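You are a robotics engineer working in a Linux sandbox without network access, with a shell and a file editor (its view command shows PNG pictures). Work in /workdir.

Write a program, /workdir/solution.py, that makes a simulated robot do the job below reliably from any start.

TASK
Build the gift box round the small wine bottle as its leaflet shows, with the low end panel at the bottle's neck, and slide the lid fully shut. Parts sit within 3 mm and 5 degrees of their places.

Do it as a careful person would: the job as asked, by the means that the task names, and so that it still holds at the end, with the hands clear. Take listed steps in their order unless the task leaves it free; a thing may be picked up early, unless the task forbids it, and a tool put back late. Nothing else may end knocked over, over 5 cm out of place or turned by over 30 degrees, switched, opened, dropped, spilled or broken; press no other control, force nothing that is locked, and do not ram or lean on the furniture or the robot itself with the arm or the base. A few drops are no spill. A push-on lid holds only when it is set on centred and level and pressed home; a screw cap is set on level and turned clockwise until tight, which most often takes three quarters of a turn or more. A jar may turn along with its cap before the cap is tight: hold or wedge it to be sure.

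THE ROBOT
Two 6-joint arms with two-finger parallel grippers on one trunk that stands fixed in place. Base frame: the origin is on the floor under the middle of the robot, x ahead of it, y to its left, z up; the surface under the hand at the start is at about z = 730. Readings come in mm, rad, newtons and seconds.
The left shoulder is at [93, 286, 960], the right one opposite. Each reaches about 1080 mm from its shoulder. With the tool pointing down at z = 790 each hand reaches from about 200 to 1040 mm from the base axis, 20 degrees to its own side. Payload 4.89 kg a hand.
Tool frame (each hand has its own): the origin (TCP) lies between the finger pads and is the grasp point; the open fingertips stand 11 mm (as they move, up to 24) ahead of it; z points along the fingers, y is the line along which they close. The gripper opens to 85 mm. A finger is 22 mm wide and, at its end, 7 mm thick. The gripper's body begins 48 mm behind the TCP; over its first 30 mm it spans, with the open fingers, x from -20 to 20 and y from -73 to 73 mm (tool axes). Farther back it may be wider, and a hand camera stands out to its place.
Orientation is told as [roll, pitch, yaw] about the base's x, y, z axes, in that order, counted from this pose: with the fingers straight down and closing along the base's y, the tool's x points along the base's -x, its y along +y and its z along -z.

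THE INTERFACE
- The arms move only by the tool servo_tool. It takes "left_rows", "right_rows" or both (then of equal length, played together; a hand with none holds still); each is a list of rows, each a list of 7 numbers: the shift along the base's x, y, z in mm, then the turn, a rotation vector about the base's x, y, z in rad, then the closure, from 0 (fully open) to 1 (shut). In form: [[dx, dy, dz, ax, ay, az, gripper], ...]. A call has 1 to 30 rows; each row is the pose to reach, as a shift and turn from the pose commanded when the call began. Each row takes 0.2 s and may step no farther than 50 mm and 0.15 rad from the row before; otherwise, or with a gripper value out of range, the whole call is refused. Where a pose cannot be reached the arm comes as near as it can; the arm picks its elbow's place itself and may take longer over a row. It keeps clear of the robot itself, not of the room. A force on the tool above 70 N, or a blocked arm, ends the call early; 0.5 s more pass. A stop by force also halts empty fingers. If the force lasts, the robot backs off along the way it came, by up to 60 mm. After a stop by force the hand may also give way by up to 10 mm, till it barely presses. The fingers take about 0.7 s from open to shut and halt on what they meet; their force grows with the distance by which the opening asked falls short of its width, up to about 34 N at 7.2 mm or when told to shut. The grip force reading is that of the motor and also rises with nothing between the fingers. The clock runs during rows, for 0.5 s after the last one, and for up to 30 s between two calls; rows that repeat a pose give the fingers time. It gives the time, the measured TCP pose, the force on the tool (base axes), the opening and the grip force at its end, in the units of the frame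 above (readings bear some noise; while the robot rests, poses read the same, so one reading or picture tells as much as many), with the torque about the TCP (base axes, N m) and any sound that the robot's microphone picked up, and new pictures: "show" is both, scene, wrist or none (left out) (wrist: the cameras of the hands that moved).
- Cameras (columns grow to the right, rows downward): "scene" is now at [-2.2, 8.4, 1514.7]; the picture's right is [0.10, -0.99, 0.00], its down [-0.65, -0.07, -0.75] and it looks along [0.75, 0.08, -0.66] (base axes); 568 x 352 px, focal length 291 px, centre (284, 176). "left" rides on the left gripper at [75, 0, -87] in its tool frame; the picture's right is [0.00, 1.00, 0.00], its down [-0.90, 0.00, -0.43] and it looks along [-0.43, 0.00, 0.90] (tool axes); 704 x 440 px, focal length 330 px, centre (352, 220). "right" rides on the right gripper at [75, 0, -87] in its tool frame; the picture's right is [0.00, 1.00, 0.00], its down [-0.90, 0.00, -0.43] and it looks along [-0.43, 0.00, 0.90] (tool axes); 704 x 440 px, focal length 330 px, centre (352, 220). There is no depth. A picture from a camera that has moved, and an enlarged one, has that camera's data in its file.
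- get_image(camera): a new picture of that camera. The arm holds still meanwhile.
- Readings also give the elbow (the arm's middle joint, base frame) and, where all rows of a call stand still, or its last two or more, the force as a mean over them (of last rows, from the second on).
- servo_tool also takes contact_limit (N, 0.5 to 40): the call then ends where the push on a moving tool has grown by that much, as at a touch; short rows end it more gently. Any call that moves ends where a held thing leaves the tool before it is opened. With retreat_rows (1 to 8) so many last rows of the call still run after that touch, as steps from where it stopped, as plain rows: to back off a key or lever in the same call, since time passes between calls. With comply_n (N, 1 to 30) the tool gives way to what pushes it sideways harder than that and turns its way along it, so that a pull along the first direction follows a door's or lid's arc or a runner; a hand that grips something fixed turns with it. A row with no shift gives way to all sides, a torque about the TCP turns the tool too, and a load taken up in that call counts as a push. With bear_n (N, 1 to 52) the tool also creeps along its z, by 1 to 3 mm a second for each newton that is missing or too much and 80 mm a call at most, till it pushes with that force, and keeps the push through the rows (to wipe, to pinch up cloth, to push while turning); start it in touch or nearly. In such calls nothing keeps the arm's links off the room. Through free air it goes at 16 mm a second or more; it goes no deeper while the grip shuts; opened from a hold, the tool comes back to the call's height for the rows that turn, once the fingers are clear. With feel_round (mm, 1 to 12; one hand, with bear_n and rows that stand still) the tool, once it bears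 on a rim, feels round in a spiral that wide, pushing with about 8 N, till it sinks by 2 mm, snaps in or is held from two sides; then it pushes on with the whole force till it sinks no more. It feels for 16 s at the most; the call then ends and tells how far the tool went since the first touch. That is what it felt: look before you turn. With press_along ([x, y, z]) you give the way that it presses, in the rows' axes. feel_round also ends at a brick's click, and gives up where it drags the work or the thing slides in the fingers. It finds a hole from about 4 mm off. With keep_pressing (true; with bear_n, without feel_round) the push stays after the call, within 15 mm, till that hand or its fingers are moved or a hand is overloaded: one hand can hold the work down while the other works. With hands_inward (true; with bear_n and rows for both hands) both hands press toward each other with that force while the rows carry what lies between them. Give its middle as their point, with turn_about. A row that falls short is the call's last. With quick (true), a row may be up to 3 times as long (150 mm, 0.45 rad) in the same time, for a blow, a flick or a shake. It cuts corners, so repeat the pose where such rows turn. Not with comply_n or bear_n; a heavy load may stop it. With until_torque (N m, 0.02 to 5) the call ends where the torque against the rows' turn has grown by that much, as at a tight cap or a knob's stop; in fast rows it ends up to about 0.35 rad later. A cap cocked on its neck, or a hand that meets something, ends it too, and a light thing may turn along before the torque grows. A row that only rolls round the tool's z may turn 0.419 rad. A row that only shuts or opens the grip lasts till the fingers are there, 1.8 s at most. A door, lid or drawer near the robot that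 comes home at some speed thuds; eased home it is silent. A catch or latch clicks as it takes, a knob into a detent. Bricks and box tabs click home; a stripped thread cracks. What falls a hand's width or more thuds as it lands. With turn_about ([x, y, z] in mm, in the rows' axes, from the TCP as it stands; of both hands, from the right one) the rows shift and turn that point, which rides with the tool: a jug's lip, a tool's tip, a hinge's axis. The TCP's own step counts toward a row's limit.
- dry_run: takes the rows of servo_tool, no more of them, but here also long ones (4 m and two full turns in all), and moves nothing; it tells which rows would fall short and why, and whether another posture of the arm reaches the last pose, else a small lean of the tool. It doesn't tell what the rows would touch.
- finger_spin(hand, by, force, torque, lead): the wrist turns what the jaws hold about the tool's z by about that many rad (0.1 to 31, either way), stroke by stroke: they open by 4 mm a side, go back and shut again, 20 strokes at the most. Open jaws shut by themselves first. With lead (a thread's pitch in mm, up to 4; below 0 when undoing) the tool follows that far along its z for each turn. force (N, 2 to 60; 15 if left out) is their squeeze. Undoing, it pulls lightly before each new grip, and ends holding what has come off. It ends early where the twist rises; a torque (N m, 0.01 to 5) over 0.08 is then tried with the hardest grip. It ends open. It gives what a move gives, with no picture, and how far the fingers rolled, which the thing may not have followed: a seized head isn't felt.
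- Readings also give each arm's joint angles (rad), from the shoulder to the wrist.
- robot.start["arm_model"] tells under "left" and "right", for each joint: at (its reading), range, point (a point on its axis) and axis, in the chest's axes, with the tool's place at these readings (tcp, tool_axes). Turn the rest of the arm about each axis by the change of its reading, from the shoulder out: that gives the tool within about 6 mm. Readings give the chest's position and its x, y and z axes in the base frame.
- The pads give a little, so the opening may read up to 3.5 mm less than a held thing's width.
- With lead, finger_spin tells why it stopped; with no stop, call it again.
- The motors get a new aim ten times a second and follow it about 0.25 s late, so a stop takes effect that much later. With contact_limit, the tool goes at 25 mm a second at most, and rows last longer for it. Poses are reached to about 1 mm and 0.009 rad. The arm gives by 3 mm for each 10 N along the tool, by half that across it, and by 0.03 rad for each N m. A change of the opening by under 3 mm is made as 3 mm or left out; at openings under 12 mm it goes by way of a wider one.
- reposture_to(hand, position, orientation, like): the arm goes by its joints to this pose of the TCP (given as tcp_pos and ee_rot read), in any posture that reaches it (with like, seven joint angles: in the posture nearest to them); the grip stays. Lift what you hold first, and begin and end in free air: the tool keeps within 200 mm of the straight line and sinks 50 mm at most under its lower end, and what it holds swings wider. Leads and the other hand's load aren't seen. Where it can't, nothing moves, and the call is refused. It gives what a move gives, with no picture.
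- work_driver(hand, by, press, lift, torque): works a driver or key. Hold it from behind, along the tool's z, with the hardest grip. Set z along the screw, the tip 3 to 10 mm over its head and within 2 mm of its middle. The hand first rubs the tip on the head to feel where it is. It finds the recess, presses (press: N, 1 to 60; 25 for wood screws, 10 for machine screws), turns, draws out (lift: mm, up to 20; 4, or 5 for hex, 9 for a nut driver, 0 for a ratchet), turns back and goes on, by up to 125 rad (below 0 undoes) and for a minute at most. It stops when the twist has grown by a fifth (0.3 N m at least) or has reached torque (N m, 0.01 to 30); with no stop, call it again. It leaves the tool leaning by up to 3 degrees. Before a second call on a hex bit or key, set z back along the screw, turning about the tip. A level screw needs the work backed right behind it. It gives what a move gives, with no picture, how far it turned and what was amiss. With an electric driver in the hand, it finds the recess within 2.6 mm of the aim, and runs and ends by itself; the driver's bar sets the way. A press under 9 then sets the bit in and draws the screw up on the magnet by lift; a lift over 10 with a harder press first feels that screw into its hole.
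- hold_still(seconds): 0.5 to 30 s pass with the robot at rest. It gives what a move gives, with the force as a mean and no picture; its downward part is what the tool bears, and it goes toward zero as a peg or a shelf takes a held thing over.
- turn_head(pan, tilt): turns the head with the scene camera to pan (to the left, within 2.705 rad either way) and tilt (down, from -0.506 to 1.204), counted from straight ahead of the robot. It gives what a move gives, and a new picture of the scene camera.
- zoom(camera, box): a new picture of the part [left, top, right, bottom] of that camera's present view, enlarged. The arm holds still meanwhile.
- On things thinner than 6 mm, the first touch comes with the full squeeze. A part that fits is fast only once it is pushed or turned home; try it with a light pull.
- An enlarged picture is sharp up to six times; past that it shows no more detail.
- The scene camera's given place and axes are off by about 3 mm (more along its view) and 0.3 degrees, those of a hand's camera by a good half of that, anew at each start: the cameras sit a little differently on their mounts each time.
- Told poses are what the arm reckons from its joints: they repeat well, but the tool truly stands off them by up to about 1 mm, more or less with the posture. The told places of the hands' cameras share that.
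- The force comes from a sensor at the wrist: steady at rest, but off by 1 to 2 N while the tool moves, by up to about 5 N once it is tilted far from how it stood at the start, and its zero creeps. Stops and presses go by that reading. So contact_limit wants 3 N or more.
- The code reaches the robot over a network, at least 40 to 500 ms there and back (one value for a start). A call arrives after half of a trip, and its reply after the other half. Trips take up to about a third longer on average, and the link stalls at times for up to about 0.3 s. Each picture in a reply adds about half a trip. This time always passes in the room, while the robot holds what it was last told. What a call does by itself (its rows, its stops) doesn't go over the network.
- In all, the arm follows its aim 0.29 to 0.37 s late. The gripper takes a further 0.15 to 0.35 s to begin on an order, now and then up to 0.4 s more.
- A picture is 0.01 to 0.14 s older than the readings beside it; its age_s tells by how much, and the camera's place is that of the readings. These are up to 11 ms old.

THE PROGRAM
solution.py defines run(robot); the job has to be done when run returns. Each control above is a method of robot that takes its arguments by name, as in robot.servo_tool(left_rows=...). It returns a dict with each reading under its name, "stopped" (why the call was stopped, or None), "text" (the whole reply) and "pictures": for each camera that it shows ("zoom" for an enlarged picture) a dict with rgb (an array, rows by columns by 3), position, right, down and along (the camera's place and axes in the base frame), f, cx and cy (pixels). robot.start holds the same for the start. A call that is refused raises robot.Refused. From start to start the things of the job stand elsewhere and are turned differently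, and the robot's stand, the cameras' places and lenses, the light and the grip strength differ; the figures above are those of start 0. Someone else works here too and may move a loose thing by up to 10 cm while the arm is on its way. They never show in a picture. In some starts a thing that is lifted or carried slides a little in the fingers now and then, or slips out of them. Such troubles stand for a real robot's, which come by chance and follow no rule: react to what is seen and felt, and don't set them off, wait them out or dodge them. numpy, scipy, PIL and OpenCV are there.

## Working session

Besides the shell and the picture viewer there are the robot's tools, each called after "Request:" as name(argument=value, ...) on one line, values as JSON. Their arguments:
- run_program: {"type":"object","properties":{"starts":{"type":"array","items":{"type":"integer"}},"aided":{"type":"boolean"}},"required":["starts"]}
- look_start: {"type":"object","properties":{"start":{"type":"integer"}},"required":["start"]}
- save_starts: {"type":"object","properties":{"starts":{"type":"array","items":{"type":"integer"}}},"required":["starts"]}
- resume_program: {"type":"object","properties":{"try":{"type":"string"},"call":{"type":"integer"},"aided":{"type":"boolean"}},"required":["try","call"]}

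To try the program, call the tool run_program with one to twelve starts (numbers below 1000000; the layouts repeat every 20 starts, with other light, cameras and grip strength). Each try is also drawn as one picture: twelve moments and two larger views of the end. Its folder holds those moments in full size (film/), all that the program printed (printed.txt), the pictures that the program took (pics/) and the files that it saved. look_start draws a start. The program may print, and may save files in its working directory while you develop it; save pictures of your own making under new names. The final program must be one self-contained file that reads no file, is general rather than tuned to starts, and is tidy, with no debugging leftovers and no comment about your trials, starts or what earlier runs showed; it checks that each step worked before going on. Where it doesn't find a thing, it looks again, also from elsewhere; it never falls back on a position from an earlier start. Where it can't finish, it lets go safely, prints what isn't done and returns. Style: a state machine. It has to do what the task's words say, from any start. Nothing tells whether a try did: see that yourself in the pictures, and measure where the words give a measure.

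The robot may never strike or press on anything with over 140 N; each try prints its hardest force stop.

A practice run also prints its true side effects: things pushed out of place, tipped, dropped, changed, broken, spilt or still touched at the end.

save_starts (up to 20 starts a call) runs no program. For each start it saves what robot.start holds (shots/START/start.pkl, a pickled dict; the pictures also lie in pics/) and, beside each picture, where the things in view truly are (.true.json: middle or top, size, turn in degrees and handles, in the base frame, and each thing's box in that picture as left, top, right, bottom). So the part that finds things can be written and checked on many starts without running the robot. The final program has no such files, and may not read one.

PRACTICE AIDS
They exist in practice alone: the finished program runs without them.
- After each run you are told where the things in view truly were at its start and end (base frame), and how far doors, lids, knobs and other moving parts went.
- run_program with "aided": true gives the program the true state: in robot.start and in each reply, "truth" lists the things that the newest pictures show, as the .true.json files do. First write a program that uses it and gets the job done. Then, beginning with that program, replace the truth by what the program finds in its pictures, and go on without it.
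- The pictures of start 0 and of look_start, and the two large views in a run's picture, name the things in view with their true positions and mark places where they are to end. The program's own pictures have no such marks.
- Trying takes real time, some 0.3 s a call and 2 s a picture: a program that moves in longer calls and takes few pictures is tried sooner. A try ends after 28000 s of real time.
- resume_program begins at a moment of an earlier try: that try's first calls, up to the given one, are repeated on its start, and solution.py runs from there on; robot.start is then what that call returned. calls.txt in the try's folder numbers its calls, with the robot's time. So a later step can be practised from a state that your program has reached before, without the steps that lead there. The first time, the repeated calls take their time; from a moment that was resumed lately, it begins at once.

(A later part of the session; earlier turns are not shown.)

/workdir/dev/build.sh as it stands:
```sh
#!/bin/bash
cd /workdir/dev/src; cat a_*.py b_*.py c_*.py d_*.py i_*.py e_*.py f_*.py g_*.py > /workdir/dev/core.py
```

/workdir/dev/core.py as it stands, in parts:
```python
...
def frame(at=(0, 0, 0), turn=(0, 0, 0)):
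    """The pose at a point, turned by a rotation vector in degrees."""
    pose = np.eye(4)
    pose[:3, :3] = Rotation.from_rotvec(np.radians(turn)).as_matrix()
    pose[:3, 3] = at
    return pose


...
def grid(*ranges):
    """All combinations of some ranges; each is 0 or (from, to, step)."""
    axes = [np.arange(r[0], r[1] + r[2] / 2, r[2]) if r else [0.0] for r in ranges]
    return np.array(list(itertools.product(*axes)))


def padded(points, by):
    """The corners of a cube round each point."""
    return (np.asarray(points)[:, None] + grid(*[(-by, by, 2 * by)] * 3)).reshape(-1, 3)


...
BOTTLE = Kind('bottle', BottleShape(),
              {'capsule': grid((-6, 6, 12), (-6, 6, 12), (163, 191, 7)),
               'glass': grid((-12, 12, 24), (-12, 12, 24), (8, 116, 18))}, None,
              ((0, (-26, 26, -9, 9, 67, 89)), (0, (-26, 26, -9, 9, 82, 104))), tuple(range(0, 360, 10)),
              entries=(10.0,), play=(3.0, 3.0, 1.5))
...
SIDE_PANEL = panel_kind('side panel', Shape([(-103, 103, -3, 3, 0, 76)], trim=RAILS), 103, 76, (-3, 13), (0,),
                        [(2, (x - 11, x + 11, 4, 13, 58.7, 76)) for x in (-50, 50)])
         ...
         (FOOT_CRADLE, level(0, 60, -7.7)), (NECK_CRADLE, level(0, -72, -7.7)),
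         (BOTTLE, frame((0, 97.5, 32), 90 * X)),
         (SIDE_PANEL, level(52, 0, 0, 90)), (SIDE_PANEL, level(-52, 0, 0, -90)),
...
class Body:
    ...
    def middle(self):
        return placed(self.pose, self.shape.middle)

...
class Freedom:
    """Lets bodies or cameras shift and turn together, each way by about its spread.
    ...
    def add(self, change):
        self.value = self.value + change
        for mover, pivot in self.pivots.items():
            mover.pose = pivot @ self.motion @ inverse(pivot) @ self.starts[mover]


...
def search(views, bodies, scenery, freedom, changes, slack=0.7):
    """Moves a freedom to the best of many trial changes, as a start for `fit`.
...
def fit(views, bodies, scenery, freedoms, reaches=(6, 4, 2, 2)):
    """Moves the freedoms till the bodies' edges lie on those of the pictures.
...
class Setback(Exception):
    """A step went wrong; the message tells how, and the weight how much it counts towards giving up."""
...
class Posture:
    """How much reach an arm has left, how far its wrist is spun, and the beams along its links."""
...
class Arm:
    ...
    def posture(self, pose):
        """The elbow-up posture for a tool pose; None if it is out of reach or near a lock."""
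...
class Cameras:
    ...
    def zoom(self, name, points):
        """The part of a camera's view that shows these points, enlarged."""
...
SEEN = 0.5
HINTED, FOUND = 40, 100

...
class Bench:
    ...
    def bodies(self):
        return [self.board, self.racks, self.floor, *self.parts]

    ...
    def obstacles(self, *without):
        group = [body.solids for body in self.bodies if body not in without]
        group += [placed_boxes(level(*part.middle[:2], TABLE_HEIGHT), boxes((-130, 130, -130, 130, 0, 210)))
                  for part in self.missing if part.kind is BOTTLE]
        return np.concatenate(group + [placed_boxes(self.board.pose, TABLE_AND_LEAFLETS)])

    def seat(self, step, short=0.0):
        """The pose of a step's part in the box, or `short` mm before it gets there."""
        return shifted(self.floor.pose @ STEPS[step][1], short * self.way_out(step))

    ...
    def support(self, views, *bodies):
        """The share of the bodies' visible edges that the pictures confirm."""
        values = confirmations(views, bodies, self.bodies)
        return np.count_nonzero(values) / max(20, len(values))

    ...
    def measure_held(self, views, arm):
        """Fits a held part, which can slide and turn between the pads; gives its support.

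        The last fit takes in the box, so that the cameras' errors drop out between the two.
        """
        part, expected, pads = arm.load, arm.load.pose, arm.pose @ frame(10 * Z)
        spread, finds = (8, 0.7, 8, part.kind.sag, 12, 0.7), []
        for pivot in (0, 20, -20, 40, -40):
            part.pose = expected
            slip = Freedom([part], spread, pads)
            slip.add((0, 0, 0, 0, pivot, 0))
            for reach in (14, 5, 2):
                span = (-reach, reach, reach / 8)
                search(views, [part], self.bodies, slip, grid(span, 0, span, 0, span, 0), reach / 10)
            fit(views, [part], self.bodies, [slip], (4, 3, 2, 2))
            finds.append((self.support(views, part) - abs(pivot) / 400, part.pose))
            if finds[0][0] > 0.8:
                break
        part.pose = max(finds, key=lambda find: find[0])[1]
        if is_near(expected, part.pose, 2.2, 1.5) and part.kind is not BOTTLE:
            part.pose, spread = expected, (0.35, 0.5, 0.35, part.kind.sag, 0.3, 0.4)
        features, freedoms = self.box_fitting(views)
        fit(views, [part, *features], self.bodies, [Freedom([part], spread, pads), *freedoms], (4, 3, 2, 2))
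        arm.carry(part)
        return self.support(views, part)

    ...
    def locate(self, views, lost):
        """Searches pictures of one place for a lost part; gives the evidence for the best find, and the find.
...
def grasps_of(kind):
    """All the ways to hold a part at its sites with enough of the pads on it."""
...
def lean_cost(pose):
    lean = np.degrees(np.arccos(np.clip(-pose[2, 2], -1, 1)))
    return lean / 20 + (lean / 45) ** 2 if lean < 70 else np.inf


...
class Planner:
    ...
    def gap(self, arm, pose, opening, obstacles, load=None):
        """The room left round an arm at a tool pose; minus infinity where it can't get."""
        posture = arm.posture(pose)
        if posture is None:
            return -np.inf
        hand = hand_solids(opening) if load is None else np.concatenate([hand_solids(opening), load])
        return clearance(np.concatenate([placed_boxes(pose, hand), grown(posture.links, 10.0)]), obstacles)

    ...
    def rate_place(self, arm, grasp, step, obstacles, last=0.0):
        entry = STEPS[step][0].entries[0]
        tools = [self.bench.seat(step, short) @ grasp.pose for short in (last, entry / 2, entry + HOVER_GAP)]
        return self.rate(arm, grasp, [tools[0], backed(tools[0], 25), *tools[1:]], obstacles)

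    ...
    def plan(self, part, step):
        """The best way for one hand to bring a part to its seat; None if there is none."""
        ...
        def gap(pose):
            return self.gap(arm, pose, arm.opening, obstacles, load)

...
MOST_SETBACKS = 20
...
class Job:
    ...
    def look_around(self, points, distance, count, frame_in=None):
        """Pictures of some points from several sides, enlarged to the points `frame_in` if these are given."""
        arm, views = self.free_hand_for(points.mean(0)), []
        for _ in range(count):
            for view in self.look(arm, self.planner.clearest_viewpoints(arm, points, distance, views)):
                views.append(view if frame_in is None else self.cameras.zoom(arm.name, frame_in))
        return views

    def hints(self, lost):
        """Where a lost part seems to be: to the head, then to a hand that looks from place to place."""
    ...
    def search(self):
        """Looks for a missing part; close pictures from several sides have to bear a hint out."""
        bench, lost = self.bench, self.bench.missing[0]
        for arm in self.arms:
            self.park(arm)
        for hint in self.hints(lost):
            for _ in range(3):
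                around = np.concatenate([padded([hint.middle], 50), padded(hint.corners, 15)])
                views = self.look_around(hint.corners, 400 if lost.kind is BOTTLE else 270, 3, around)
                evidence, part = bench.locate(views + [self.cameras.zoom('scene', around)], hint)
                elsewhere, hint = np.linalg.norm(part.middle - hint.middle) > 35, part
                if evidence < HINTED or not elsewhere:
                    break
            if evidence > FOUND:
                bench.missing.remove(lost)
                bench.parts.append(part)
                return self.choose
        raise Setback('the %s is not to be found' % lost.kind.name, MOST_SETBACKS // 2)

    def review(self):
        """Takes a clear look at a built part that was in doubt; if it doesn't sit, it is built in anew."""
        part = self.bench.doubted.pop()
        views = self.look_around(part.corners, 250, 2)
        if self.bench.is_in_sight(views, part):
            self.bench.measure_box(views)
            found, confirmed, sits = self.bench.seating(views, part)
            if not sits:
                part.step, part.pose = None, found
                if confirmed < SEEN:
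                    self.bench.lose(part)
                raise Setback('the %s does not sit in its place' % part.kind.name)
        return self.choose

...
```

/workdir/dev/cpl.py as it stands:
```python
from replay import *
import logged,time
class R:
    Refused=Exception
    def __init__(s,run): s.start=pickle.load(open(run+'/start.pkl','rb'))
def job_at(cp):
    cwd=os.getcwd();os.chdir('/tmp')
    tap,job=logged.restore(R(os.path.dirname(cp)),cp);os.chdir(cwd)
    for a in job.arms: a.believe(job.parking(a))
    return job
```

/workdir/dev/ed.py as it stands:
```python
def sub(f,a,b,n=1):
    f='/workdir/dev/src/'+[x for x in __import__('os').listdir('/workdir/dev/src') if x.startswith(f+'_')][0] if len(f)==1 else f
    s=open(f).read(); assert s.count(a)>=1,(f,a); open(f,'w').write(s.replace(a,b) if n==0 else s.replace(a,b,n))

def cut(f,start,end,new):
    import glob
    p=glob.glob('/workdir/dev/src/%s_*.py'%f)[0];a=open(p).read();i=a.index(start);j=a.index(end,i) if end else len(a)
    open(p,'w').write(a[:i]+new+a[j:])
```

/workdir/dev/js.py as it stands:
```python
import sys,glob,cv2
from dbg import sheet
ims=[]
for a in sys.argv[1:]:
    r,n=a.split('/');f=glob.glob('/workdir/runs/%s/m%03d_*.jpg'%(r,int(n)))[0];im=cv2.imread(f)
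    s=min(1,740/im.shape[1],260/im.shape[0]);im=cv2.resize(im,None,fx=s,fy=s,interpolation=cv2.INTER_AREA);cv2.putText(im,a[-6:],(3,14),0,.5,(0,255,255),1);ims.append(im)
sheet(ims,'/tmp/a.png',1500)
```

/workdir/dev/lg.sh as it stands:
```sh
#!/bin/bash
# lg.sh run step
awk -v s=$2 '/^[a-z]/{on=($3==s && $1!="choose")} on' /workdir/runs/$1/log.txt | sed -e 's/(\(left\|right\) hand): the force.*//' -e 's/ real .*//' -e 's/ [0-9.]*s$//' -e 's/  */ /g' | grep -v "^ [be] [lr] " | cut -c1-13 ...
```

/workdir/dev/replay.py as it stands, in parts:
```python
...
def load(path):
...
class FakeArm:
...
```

```bash
cd /workdir/dev; bash lg.sh 034_start127 7 | grep -v "^ [fw] " | head -32; echo; bash lg.sh 034_start130 7 | grep -v "^ [fw] " | head -48; python js.py 034_start120/62 034_start120/63 034_start130/37 034_start130/38
```

```text
approach step 7 call 199 t 483
 38 loose d [ 0.9 0.8 -0. ] [0.1 0. 0. ] sup [0.9, 0.78] 0.86 at [886.9 369.1 785. ]
grip step 7 call 202 t 488
 opening 15.9
lift step 7 call 204 t 496
carry step 7 call 205 t 499
align step 7 call 207 t 509
 38 box d [0.4 3.1 0.9] [ 0.2 -0. -0. ] sup [0.91, 0.98, 1.0] 0.88 at [886. 70.6 750.2]
 39 held d [ 1. -1.8 1.1] [ 0.3 -0.9 -0.1] sup [0.97, 0.91, 0.87] 0.9 at [933. 65.5 893.4]
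 39 box d [-0.6 -0.3 -0.9] [-0. 0. 0.] sup [0.83, 0.98, 0.99] 0.88 at [885.4 70.3 749.5]
 40 held d [ 0.1 0. -0.3] [-0. -0.1 -0. ] sup [0.94, 0.86, 0.87] 0.88 at [932.5 69.9 892.8]
insert step 7 call 215 t 519
 SETBACK the side panel lies too far askew in the fingers
recover step 7 call 215 t 519
offer step 7 call 216 t 521
 41 held d [-0.1 0.1 -0.4] [-0.1 0.1 -0.1] sup [1.0, 0.97, 0.85] 0.92 at [749.7 68.6 830.8]
approach step 7 call 220 t 525
 42 freely d [-0.5 -1.6 -1.5] [0.1 0.4 0. ] sup [0.97, 0.94] 0.96 at [749.1 67. 829.2]
grip step 7 call 223 t 533
 opening 15.9
take_over step 7 call 225 t 541
carry step 7 call 229 t 554
align step 7 call 230 t 558
 42 box d [-0.8 -1.9 -0.4] [-0.2 -0. 0. ] sup [0.79, 0.99, 0.9] 0.83 at [885.2 68.2 749.4]
 43 held d [-0.3 -0.1 0.7] [0.5 0. 0.5] sup [0.78, 0.91, 0.92] 0.89 at [932.6 69. 893.2]
insert step 7 call 234 t 563
 short 78.9
align step 7 call 235 t 565
 43 box d [ 0.5 -1.8 0.4] [ 0. -0. -0.1] sup [0.9, 0.99, 0.91] 0.85 at [885.7 66.7 749.7]
 44 held d [ 0. -1.2 0.2] [ 0.1 0.2 -0.1] sup [0.81, 0.92, 0.86] 0.88 at [933.3 66.1 872.9]
find_grooves step 7 call 239 t 570
align step 7 call 245 t 581

approach step 7 call 215 t 456
 41 loose d [ 0.5 -0.2 0.2] [-0.2 0.1 0. ] sup [1.0, 0.81] 0.94 at [885.7 320.2 785.2]
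grip step 7 call 218 t 461
 opening 15.9
lift step 7 call 220 t 468
carry step 7 call 221 t 471
align step 7 call 223 t 482
 41 box d [-1.1 1.1 0.3] [-0. 0. -0.] sup [0.9, 0.92, 0.98] 0.88 at [884.9 21.6 749.1]
 42 held d [0.6 0.2 0.7] [-0.2 -0.6 -0.1] sup [1.0, 0.93, 0.87] 0.91 at [933.9 20.7 892.3]
insert step 7 call 227 t 486
 short 79.8
align step 7 call 228 t 488
 42 box d [0.1 0.2 0.6] [ 0. -0. 0.] sup [0.87, 0.95, 0.96] 0.88 at [884.9 21.6 749.3]
 43 held d [0.1 0.3 0.2] [ 0. -0.1 0. ] sup [0.99, 0.96, 0.88] 0.93 at [932.1 20.8 873.6]
find_grooves step 7 call 232 t 493
align step 7 call 238 t 502
 43 box d [ 0. 0.1 -0.3] [0. 0. 0.1] sup [0.86, 0.97, 0.97] 0.88 at [884.8 21.6 748.8]
 44 held d [ 0. 0.1 -0. ] [ 0. -0. -0.] sup [0.99, 0.93, 0.9] 0.92 at [932. 21.1 865.2]
insert step 7 call 242 t 507
 SETBACK the side panel lies too far askew in the fingers
recover step 7 call 242 t 507
offer step 7 call 243 t 509
 45 held d [-0. -0.3 0.5] [-0. 0. -0.] sup [1.0, 0.98, 0.88] 0.94 at [750.3 19.8 831.3]
approach step 7 call 247 t 513
 46 freely d [ 1.1 -0.9 -0.9] [-0.1 0.3 0. ] sup [0.85, 0.97] 0.92 at [751.5 18.9 830.4]
grip step 7 call 250 t 519
 opening 15.9
take_over step 7 call 252 t 526
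carry step 7 call 256 t 539
align step 7 call 257 t 542
 46 box d [ 1.5 -1.5 0.1] [-0. 0. -0.] sup [0.84, 0.92, 0.94] 0.85 at [886.4 20.2 748.9]
 47 held d [0.6 0.2 0.7] [0.3 0. 0. ] sup [0.88, 0.94, 0.93] 0.93 at [932.6 21.5 891.9]
insert step 7 call 261 t 546
 short 79.4
align step 7 call 262 t 549
 47 box d [-0. 0.1 0.1] [-0. 0. -0.] sup [0.84, 0.9, 0.93] 0.85 at [886.4 20.4 748.9]
 48 held d [ 0.1 -0. 0. ] [ 0. -0.1 -0. ] sup [0.83, 0.99, 0.92] 0.93 at [933.3 20.3 872.8]
find_grooves step 7 call 266 t 553
align step 7 call 272 t 562
 48 box d [-0.2 0.4 0.1] [ 0. -0.1 -0. ] sup [0.78, 0.93, 0.93] 0.85 at [886.1 20.8 749. ]
 49 held d [-0.2 0.1 -0.1] [-0. 0.3 0. ] sup [0.88, 0.94, 0.91] 0.92 at [933.3 20.6 865.2]
insert step 7 call 276 t 566
 short 0.3
release step 7 call 277 t 571
inspect step 7 call 279 t 576
 49 box d [ 0.1 -0.2 -0.1] [-0. 0.1 -0. ] sup [0.82, 0.94, 0.92] 0.88 at [886.3 20.6 749. ]
 50 seated d [0. 0.1 0.1] [ 0. -0.3 -0. ] sup [0.99, 0.92, 0.88] 0.92 at [933.4 20.7 794. ]
```

View /tmp/a.png

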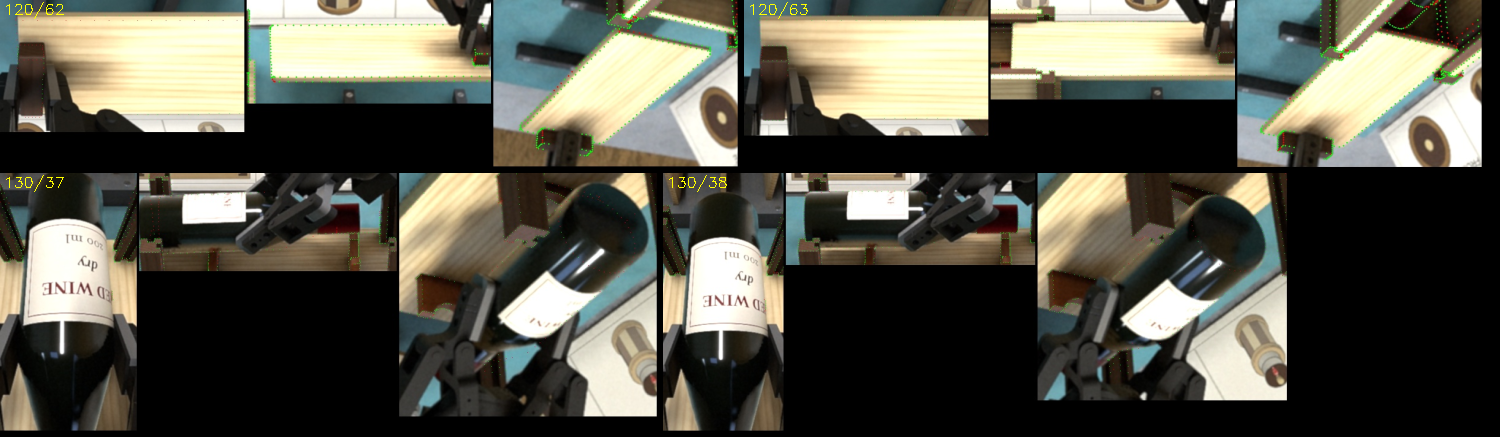

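```bash
cd /workdir/dev; python - <<'E'
from ed import *
sub('e','''        for pivot in (0, 20, -20, 40, -40):
            part.pose = expected
            slip = Freedom([part], spread, pads)
            slip.add((0, 0, 0, 0, pivot, 0))
            for reach in (14, 5, 2):
                span = (-reach, reach, reach / 8)
                search(views, [part], self.bodies, slip, grid(span, 0, span, 0, span, 0), reach / 10)
            fit(views, [part], self.bodies, [slip], (4, 3, 2, 2))
            finds.append((self.support(views, part) - abs(pivot) / 400, part.pose))
''','''        slides = [np.append(slide * pads[:3, :3].T @ expected[:3, 2], (0, 0, 0)) * (1, 0, 1, 0, 0, 0) for slide in (-24, 24)]
        for start in [np.zeros(6), *slides, *((0, 0, 0, 0, pivot, 0) for pivot in (20, -20, 40, -40))]:
            part.pose = expected
            slip = Freedom([part], spread, pads)
            slip.add(start)
            for reach in (14, 5, 2):
                span = (-reach, reach, reach / 8)
                search(views, [part], self.bodies, slip, grid(span, 0, span, 0, span, 0), reach / 10)
            fit(views, [part], self.bodies, [slip], (4, 3, 2, 2))
            finds.append((self.support(views, part) - np.linalg.norm(start) / 400, part.pose))
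''')
sub('b','(BOTTLE, frame((0, 97.5, 32), 90 * X))','(BOTTLE, frame((0, 97.0, 32), 90 * X))')
cut('g','        for hint in self.hints(lost):','    def review(self):','''        best = (DOUBTFUL, None)
        for hint in self.hints(lost):
            for _ in range(3):
                around = np.concatenate([padded([hint.middle], 50), padded(hint.corners, 15)])
                views = self.look_around(hint.corners, 400 if lost.kind is BOTTLE else 270, 3, around)
                evidence, part = bench.locate(views + [self.cameras.zoom('scene', around)], hint)
                elsewhere, hint = np.linalg.norm(part.middle - hint.middle) > 35, part
                if evidence < HINTED or not elsewhere:
                    break
            best = max(best, (evidence, part), key=lambda find: find[0])
            if evidence > FOUND:
                break
        if best[1] is None:
            raise Setback('the %s is not to be found' % lost.kind.name, MOST_SETBACKS // 2)
        bench.missing.remove(lost)
        bench.parts.append(best[1])
        return self.choose

''')
sub('e','HINTED, FOUND = 40, 100','HINTED, DOUBTFUL, FOUND = 40, 70, 100')
E
bash build.sh; cat > t34.py <<'E'
from dd import *
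import cpl
for run,cp in (('034_start127',197),('034_start130',213)):
    job=cpl.job_at(f'/workdir/runs/{run}/cp{cp}.pkl');b=job.bench;P=job.planner
    part=min((p for p in b.parts if p.kind is SIDE_PANEL),key=lambda p:p.middle[0]);ob=b.obstacles(part)
    pl=P.plan(part,7)
    def show(arm,g):
        T=[b.seat(7,s)@g.pose for s in (0,38,98)]
        print(arm.name,g.pose[:3,3],g.pose[:3,2],'spare',[arm.posture(t) and round(arm.posture(t).spare_reach) for t in T],'gap',[round(P.gap(arm,t,g.width+6,ob),1) for t in T],'pick spare',(arm.posture(part.pose@g.pose) or Posture(0,0,0)).spare_reach)
    show(pl.arm,pl.grasp)
    for arm in job.arms:
        o=sorted(((g.cost+lean_cost(b.seat(7)@g.pose)+P.rate_place(arm,g,7,ob)[0],i,g) for i,g in enumerate(grasps_of(SIDE_PANEL)) if lean_cost(b.seat(7)@g.pose)<9))[:2]
        for c,i,g in o: print(round(c,1),end=' ');show(arm,g)
views,b,a=load('/workdir/runs/034_start130/m037_held.pkl');p=b.bodies[a[0]];m=p.middle;print(b.measure_held(views,FakeArm(a[1],p)),p.middle-m)
E
OMP_NUM_THREADS=1 python t34.py
```

```text
left [57.2  5.  80.8] [-0.4  0.  -0.9] spare [24, 19, 6] gap [np.float64(10.0), np.float64(34.6), 60.0] pick spare 71.62632144902466
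5.9 left [ 8.5  5.  75.5] [-0.7  0.  -0.7] spare [36, 33, 24] gap [np.float64(6.9), np.float64(30.9), 60.0] pick spare 68.16207580423475
6.0 left [ 7.3  5.  76.5] [-0.6  0.  -0.8] spare [29, 25, 16] gap [np.float64(6.9), np.float64(30.9), 60.0] pick spare 73.77393022026433
7.8 right [-60.    5.   75.5] [ 0.7  0.  -0.7] spare [17, 14, 7] gap [np.float64(5.7), np.float64(33.9), 60.0] pick spare 0
7.8 right [-60.    5.   75.5] [ 0.7  0.  -0.7] spare [17, 14, 7] gap [np.float64(5.7), np.float64(33.9), 60.0] pick spare 0
left [59.  5. 80.] [-0.5  0.  -0.9] spare [23, 18, 7] gap [np.float64(9.9), np.float64(33.9), 60.0] pick spare 50.86021987332106
6.6 left [ 8.5  5.  75.5] [-0.7  0.  -0.7] spare [26, 24, 16] gap [np.float64(6.9), np.float64(30.9), 60.0] pick spare 53.256803343235106
6.9 left [10.6  5.  77.6] [-0.7  0.  -0.7] spare [27, 24, 16] gap [np.float64(9.0), np.float64(33.0), 60.0] pick spare 52.37102141139951
6.9 right [-60.    5.   75.5] [ 0.7  0.  -0.7] spare [27, 25, 17] gap [np.float64(5.7), np.float64(33.9), 60.0] pick spare 0
6.9 right [-60.    5.   75.5] [ 0.7  0.  -0.7] spare [27, 25, 17] gap [np.float64(5.7), np.float64(33.9), 60.0] pick spare 0
0.8089171974522293 [-0.3 21.7 -2.2]
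```

```bash
cd /workdir; cat solution.py; wc -l dev/src/*.py; cat dev/build.sh; cat dev/logged.py
```

```text
import sys; sys.path.insert(0,'/workdir/dev'); import logged
def run(robot): logged.run(robot, lambda job,n: job.setbacks[job.step]>9)
   175 dev/src/a_geometry.py
   275 dev/src/b_models.py
   239 dev/src/c_vision.py
   240 dev/src/d_arm.py
   292 dev/src/e_bench.py
   310 dev/src/f_planner.py
   504 dev/src/g_job.py
   174 dev/src/i_finder.py
  2209 total
#!/bin/bash
cd /workdir/dev/src; cat a_*.py b_*.py c_*.py d_*.py i_*.py e_*.py f_*.py g_*.py > /workdir/dev/core.py
"""dev only: logs states and measurements, saves overlays and checkpoints"""
import sys,pickle,time,os,copy; sys.path.insert(0,'/workdir/dev')
import core
from dbg import *
np.set_printoptions(precision=1,suppress=True,linewidth=200)
LOG=[];N=[0];JOB=[None]
def log(*a):
    with open('log.txt','a') as f: print(*a,file=f)
class Tap:
    def __init__(s,r): s.r=r;s.start=r.start;s.Refused=r.Refused;s.n=0;s.t=0;s.truth=None
    def __getattr__(s,k):
        f=getattr(s.r,k)
        def g(**kw):
            out=f(**kw);s.n+=1;s.t=out.get('t',s.t)
            if out.get('truth'): s.truth=out['truth']
            if out.get('stopped') or 'heard' in out['text'] or 'out of reach' in out['text']:
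                log('   !',s.n,str(out.get('stopped'))[:120],[l[:80] for l in out['text'].split('\n') if 'heard' in l or 'reach' in l])
            if k=='hold_still': log('     w',*[(out[a+'_ft_force'][2],out.get(a+'_mean force',[0,0,'-'])[2]) for a in ('left','right')])
            if 'contact_limit' in kw:
                a='left' if 'left_rows' in kw else 'right';log('     f',np.array(out[a+'_tcp_pos']),np.array(out[a+'_ft_force']),np.array(out[a+'_wrist_torque'])*100)
            return out
        return g
def keep(tag,views,bodies,bench):
    N[0]+=1
    ims=[]
    for v in views:
        c=around(v,bodies[:1],25);sc=min(3,max(1,420/max(c[2]-c[0],c[3]-c[1],1)))
        ims.append(overlay(v,bodies,bench.bodies,sc,c,1.5))
    try: sheet(ims,f'm{N[0]:03d}_{tag}.jpg',sum(i.shape[1]+4 for i in ims))
    except Exception as e: pass
def dump(tag,views,args,bench):
    vs=[]
    for v in views:
        w=copy.copy(v);w.image=cv2.imencode('.png',np.clip(v.image+.5,0,255).astype(np.uint8))[1];vs.append(w)
    B=[(b.kind.name if hasattr(b,'kind') else None,b.pose,getattr(b,'step',None)) for b in bench.bodies]
    pickle.dump((vs,B,args),open(f'm{N[0]+1:03d}_{tag}.pkl','wb'))
def wrap(name,pick):
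    f=getattr(Bench,name)
    def g(self,views,*a,**k):
        if getattr(self,'quiet',0): return f(self,views,*a,**k)
        body=pick(self,*a);before=body.pose;mid=body.middle
        if name=='measure_seated' and JOB[0].plan and body is not JOB[0].plan.part:
            r=f(self,views,*a,**k);d=body.middle-mid;t=turn_between(before,body.pose)
            if np.linalg.norm(d)>1.3 or np.linalg.norm(t)>1.6 or r<.6:
                dump('old',views,(self.bodies.index(body),None),self);keep('old',views,[body],self);log('  ',N[0],'old',body.step,'d',d,t,round(r,2))
            return r
        dump(name[8:],views,(self.bodies.index(body) if body in self.bodies else None,a[0].pose if name=='measure_held' else None),self) if name!='measure_box' else None
        t=time.time();r=f(self,views,*a,**k)
        sup=[round(float(self.support([v],body)),2) for v in views]
        if name!='measure_box': keep(name[8:],views,[body]+[b for b in self.box if b is not body],self)
        log('  ',N[0],name[8:],'d',body.middle-mid,turn_between(before,body.pose),'sup',sup,round(r,2) if np.isscalar(r) else vec(r)*[1,1,1,10,10,10] if r is not None else '','at',body.middle,f'{time.time()-t:.1f}s')
        return r
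    setattr(Bench,name,g)
for n,p in (('measure_kit',lambda s,*a:s.floor),('measure_head',lambda s,*a:s.floor),('measure_box',lambda s:s.floor),('measure_loose',lambda s,p,*a:p),('measure_seated',lambda s,p:p),('measure_freely',lambda s,p,*a:p),('measure_held',lambda s,a:a.load)): wrap(n,p)
_loc=Bench.locate
def locate(self,views,lost,*a):
    kind=lost.kind;dump('locate',views,(kind.name,lost.pose),self)
    self.quiet=1;t=time.time();res=_loc(self,views,lost,*a);r=res[::-1];self.quiet=0
    if r[0]: keep('locate',views,[r[0]],self)
    else: N[0]+=1
    log('  ',N[0],'locate',len(views),kind.name,r[0] and f'{r[0].middle} {r[0].pose[:3,2]} {heading(r[0].pose[:3,0]):.0f}',round(r[1],2),f'{time.time()-t:.1f}s');return res
Bench.locate=locate
_fo=Arm.follow
def follow(self,poses,**o):
    before=self.aim;r=_fo(self,poses,**o)
    if not r: log('      e',self.name[0],int(apart(before,self.aim)[0]),'slow' if o else 'fast',np.round(self.pose[:3,3]-self.aim[:3,3],2).tolist(),np.round(turn_between(self.aim,self.pose),2).tolist())
    return r
Arm.follow=follow
_si=Arm.sight
def sight(self,p):
    _si(self,p);log('      b',self.name[0],np.round(self.bias,2).tolist(),int(heading(self.pose[:3,0])),np.round(self.pose[:3,3]-getattr(self,'aim',self.pose)[:3,3],2).tolist(),np.round(turn_between(getattr(self,'aim',self.pose),self.pose),2).tolist())
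Arm.sight=sight
STATES='survey calibrate choose search approach grip lift offer take_over carry align insert release inspect recover finish review find_grooves give_up lay_nose shove'.split()
KINDS={k.name:k for k,_ in STEPS}
def save(job,n):
    b,c=job.bench,job.cameras;o=copy.copy(c.whole['scene']);o.image=None
    pickle.dump(dict(board=b.board.pose,floor=b.floor.pose,parts=[(p.kind.name,p.pose,p.step) for p in b.parts],missing=[(p.kind.name,p.pose) for p in b.missing],doubted=[b.parts.index(p) for p in b.doubted],
        mounts=c.mounts,gains=c.gains,overview=o,arms=[(a.bias,a.asked,a.aim) for a in job.arms]),open(f'cp{n}.pkl','wb'))
def restore(robot,path):
    d=pickle.load(open(path,'rb'))
    run=os.path.dirname(path);st=pickle.load(open(run+'/start.pkl','rb'));now=robot.start
    tap=Tap(robot);tap.start=st;job=Job(tap);tap.start={**st,**{k:v for k,v in now.items() if k!='pictures'}}
    b=job.bench=Bench(d['board']);b.floor.pose=d['floor'];b.parts=[];job.planner=Planner(b,job.arms)
    for n,p,s in d['parts']: q=Part(KINDS[n],p);q.step=s;b.parts.append(q)
    b.missing=[Part(KINDS[n],x) for n,x in d['missing']];b.doubted=[b.parts[i] for i in d.get('doubted',[])];b.shaken=bool(b.missing);c=job.cameras
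    c.mounts,c.gains,c.whole['scene']=d['mounts'],d['gains'],d['overview']
    for a,(bias,asked,*aim) in zip(job.arms,d['arms']): a.bias=bias;a.sightings=10;a.asked=asked;a.read(tap.start);a.aim=aim[0] if aim else a.pose
    job.survey=job.choose;job.calibrated=True;tap.n=int(path.split('/cp')[1][:-4])
    pickle.dump(st,open('start.pkl','wb'))
    return tap,job
RNG=[None]
def force_drop(job,tap,far=None):
    arm=job.plan.arm;rng=RNG[0];part=arm.load
    goal=job.bench.seat(job.step,part.kind.entries[0]+HOVER_GAP)@inverse(arm.hold)
    rows=job.planner.way(arm,goal) or [arm.aim];k=max(1,int(len(rows)*rng.uniform(.1,.95)))
    if k>20: arm.follow(rows[:k-5]);rows=rows[k-5:];k=5
    rows=rows[:k+2];cl=1-(arm.opening+9)/85
    R=[[*(p[:3,3]-arm.aim[:3,3]),*np.radians(turn_between(arm.aim,p)),1.0 if i<k-2 else max(cl,0)] for i,p in enumerate(rows+rows[-1:]*3)]
    r=arm.robot.servo_tool(**{arm.name+'_rows':np.array(R).tolist()},show='none');arm.read(r);arm.aim=rows[-1] if not r['stopped'] else arm.pose
    log('   FORCED DROP',part.kind.name,k,placed(inverse(job.bench.board.pose),part.middle))
    arm.asked=0.0
    job.move(arm,[arm.aim]*5)
    raise Setback('forced drop did not fall')
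def dropper(count,choices=(0,1,2,3,4,5,7,8,9,10)):
    todo=[]
    def f(job):
        if not todo: todo.append(set(RNG[0].choice(choices,count,replace=False).tolist()))
        if job.step in todo[0]: todo[0].remove(job.step);return True
    return f
def run(robot,stop=None,cp=None,drops=None,seed=0):
    if cp: tap,job=restore(robot,cp)
    else:
        tap=Tap(robot);job=Job(tap);pickle.dump(dict(robot.start),open('start.pkl','wb'))
    t0=time.time();JOB[0]=job;RNG[0]=np.random.default_rng(seed+int(np.sum(tap.start['pictures']['scene']['rgb'])))
    def w(n):
        f=getattr(job,n)
        def g():
            if stop and stop(job,n): return None
            log(f'{n} step {job.step} call {tap.n} t {tap.t:.0f} real {time.time()-t0:.0f}')
            if n=='choose': save(job,tap.n)
            if n in('choose','insert','find_grooves','finish') and tap.truth:
                log('   T',*[f"{t['name'].split()[-1]}{t['centre']}y{t['yaw']}t{t['tilt']}" for t in tap.truth if 'wine bottle' in t['name'] or 'floor' in t['name']])
            try:
                if n=='carry' and drops and drops(job): force_drop(job,tap)
                r=f()
            except (Setback,robot.Refused) as e: log('  SETBACK',e);raise
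            if n=='choose' and r and r.__name__ in('approach','shove') and job.plan.grasp:
                p=job.plan;log('   plan',p.part.kind.name,p.arm.name,'cost',round(p.cost,1),p.grasp.pose[:3,3],p.grasp.pose[:3,2],'w',p.grasp.width,p.opening,p.direct,p.shove if p.shove is not None else '')
            if n=='insert': log('   short',round(job.short,1))
            if n=='grip': log('   opening',job.plan.arm.opening)
            if n=='inspect': pass
            return r
        g.__name__=n;setattr(job,n,g)
    for n in STATES:
        if hasattr(job,n): w(n)
    job.run();print('setbacks',job.setbacks,'real',round(time.time()-t0))
```

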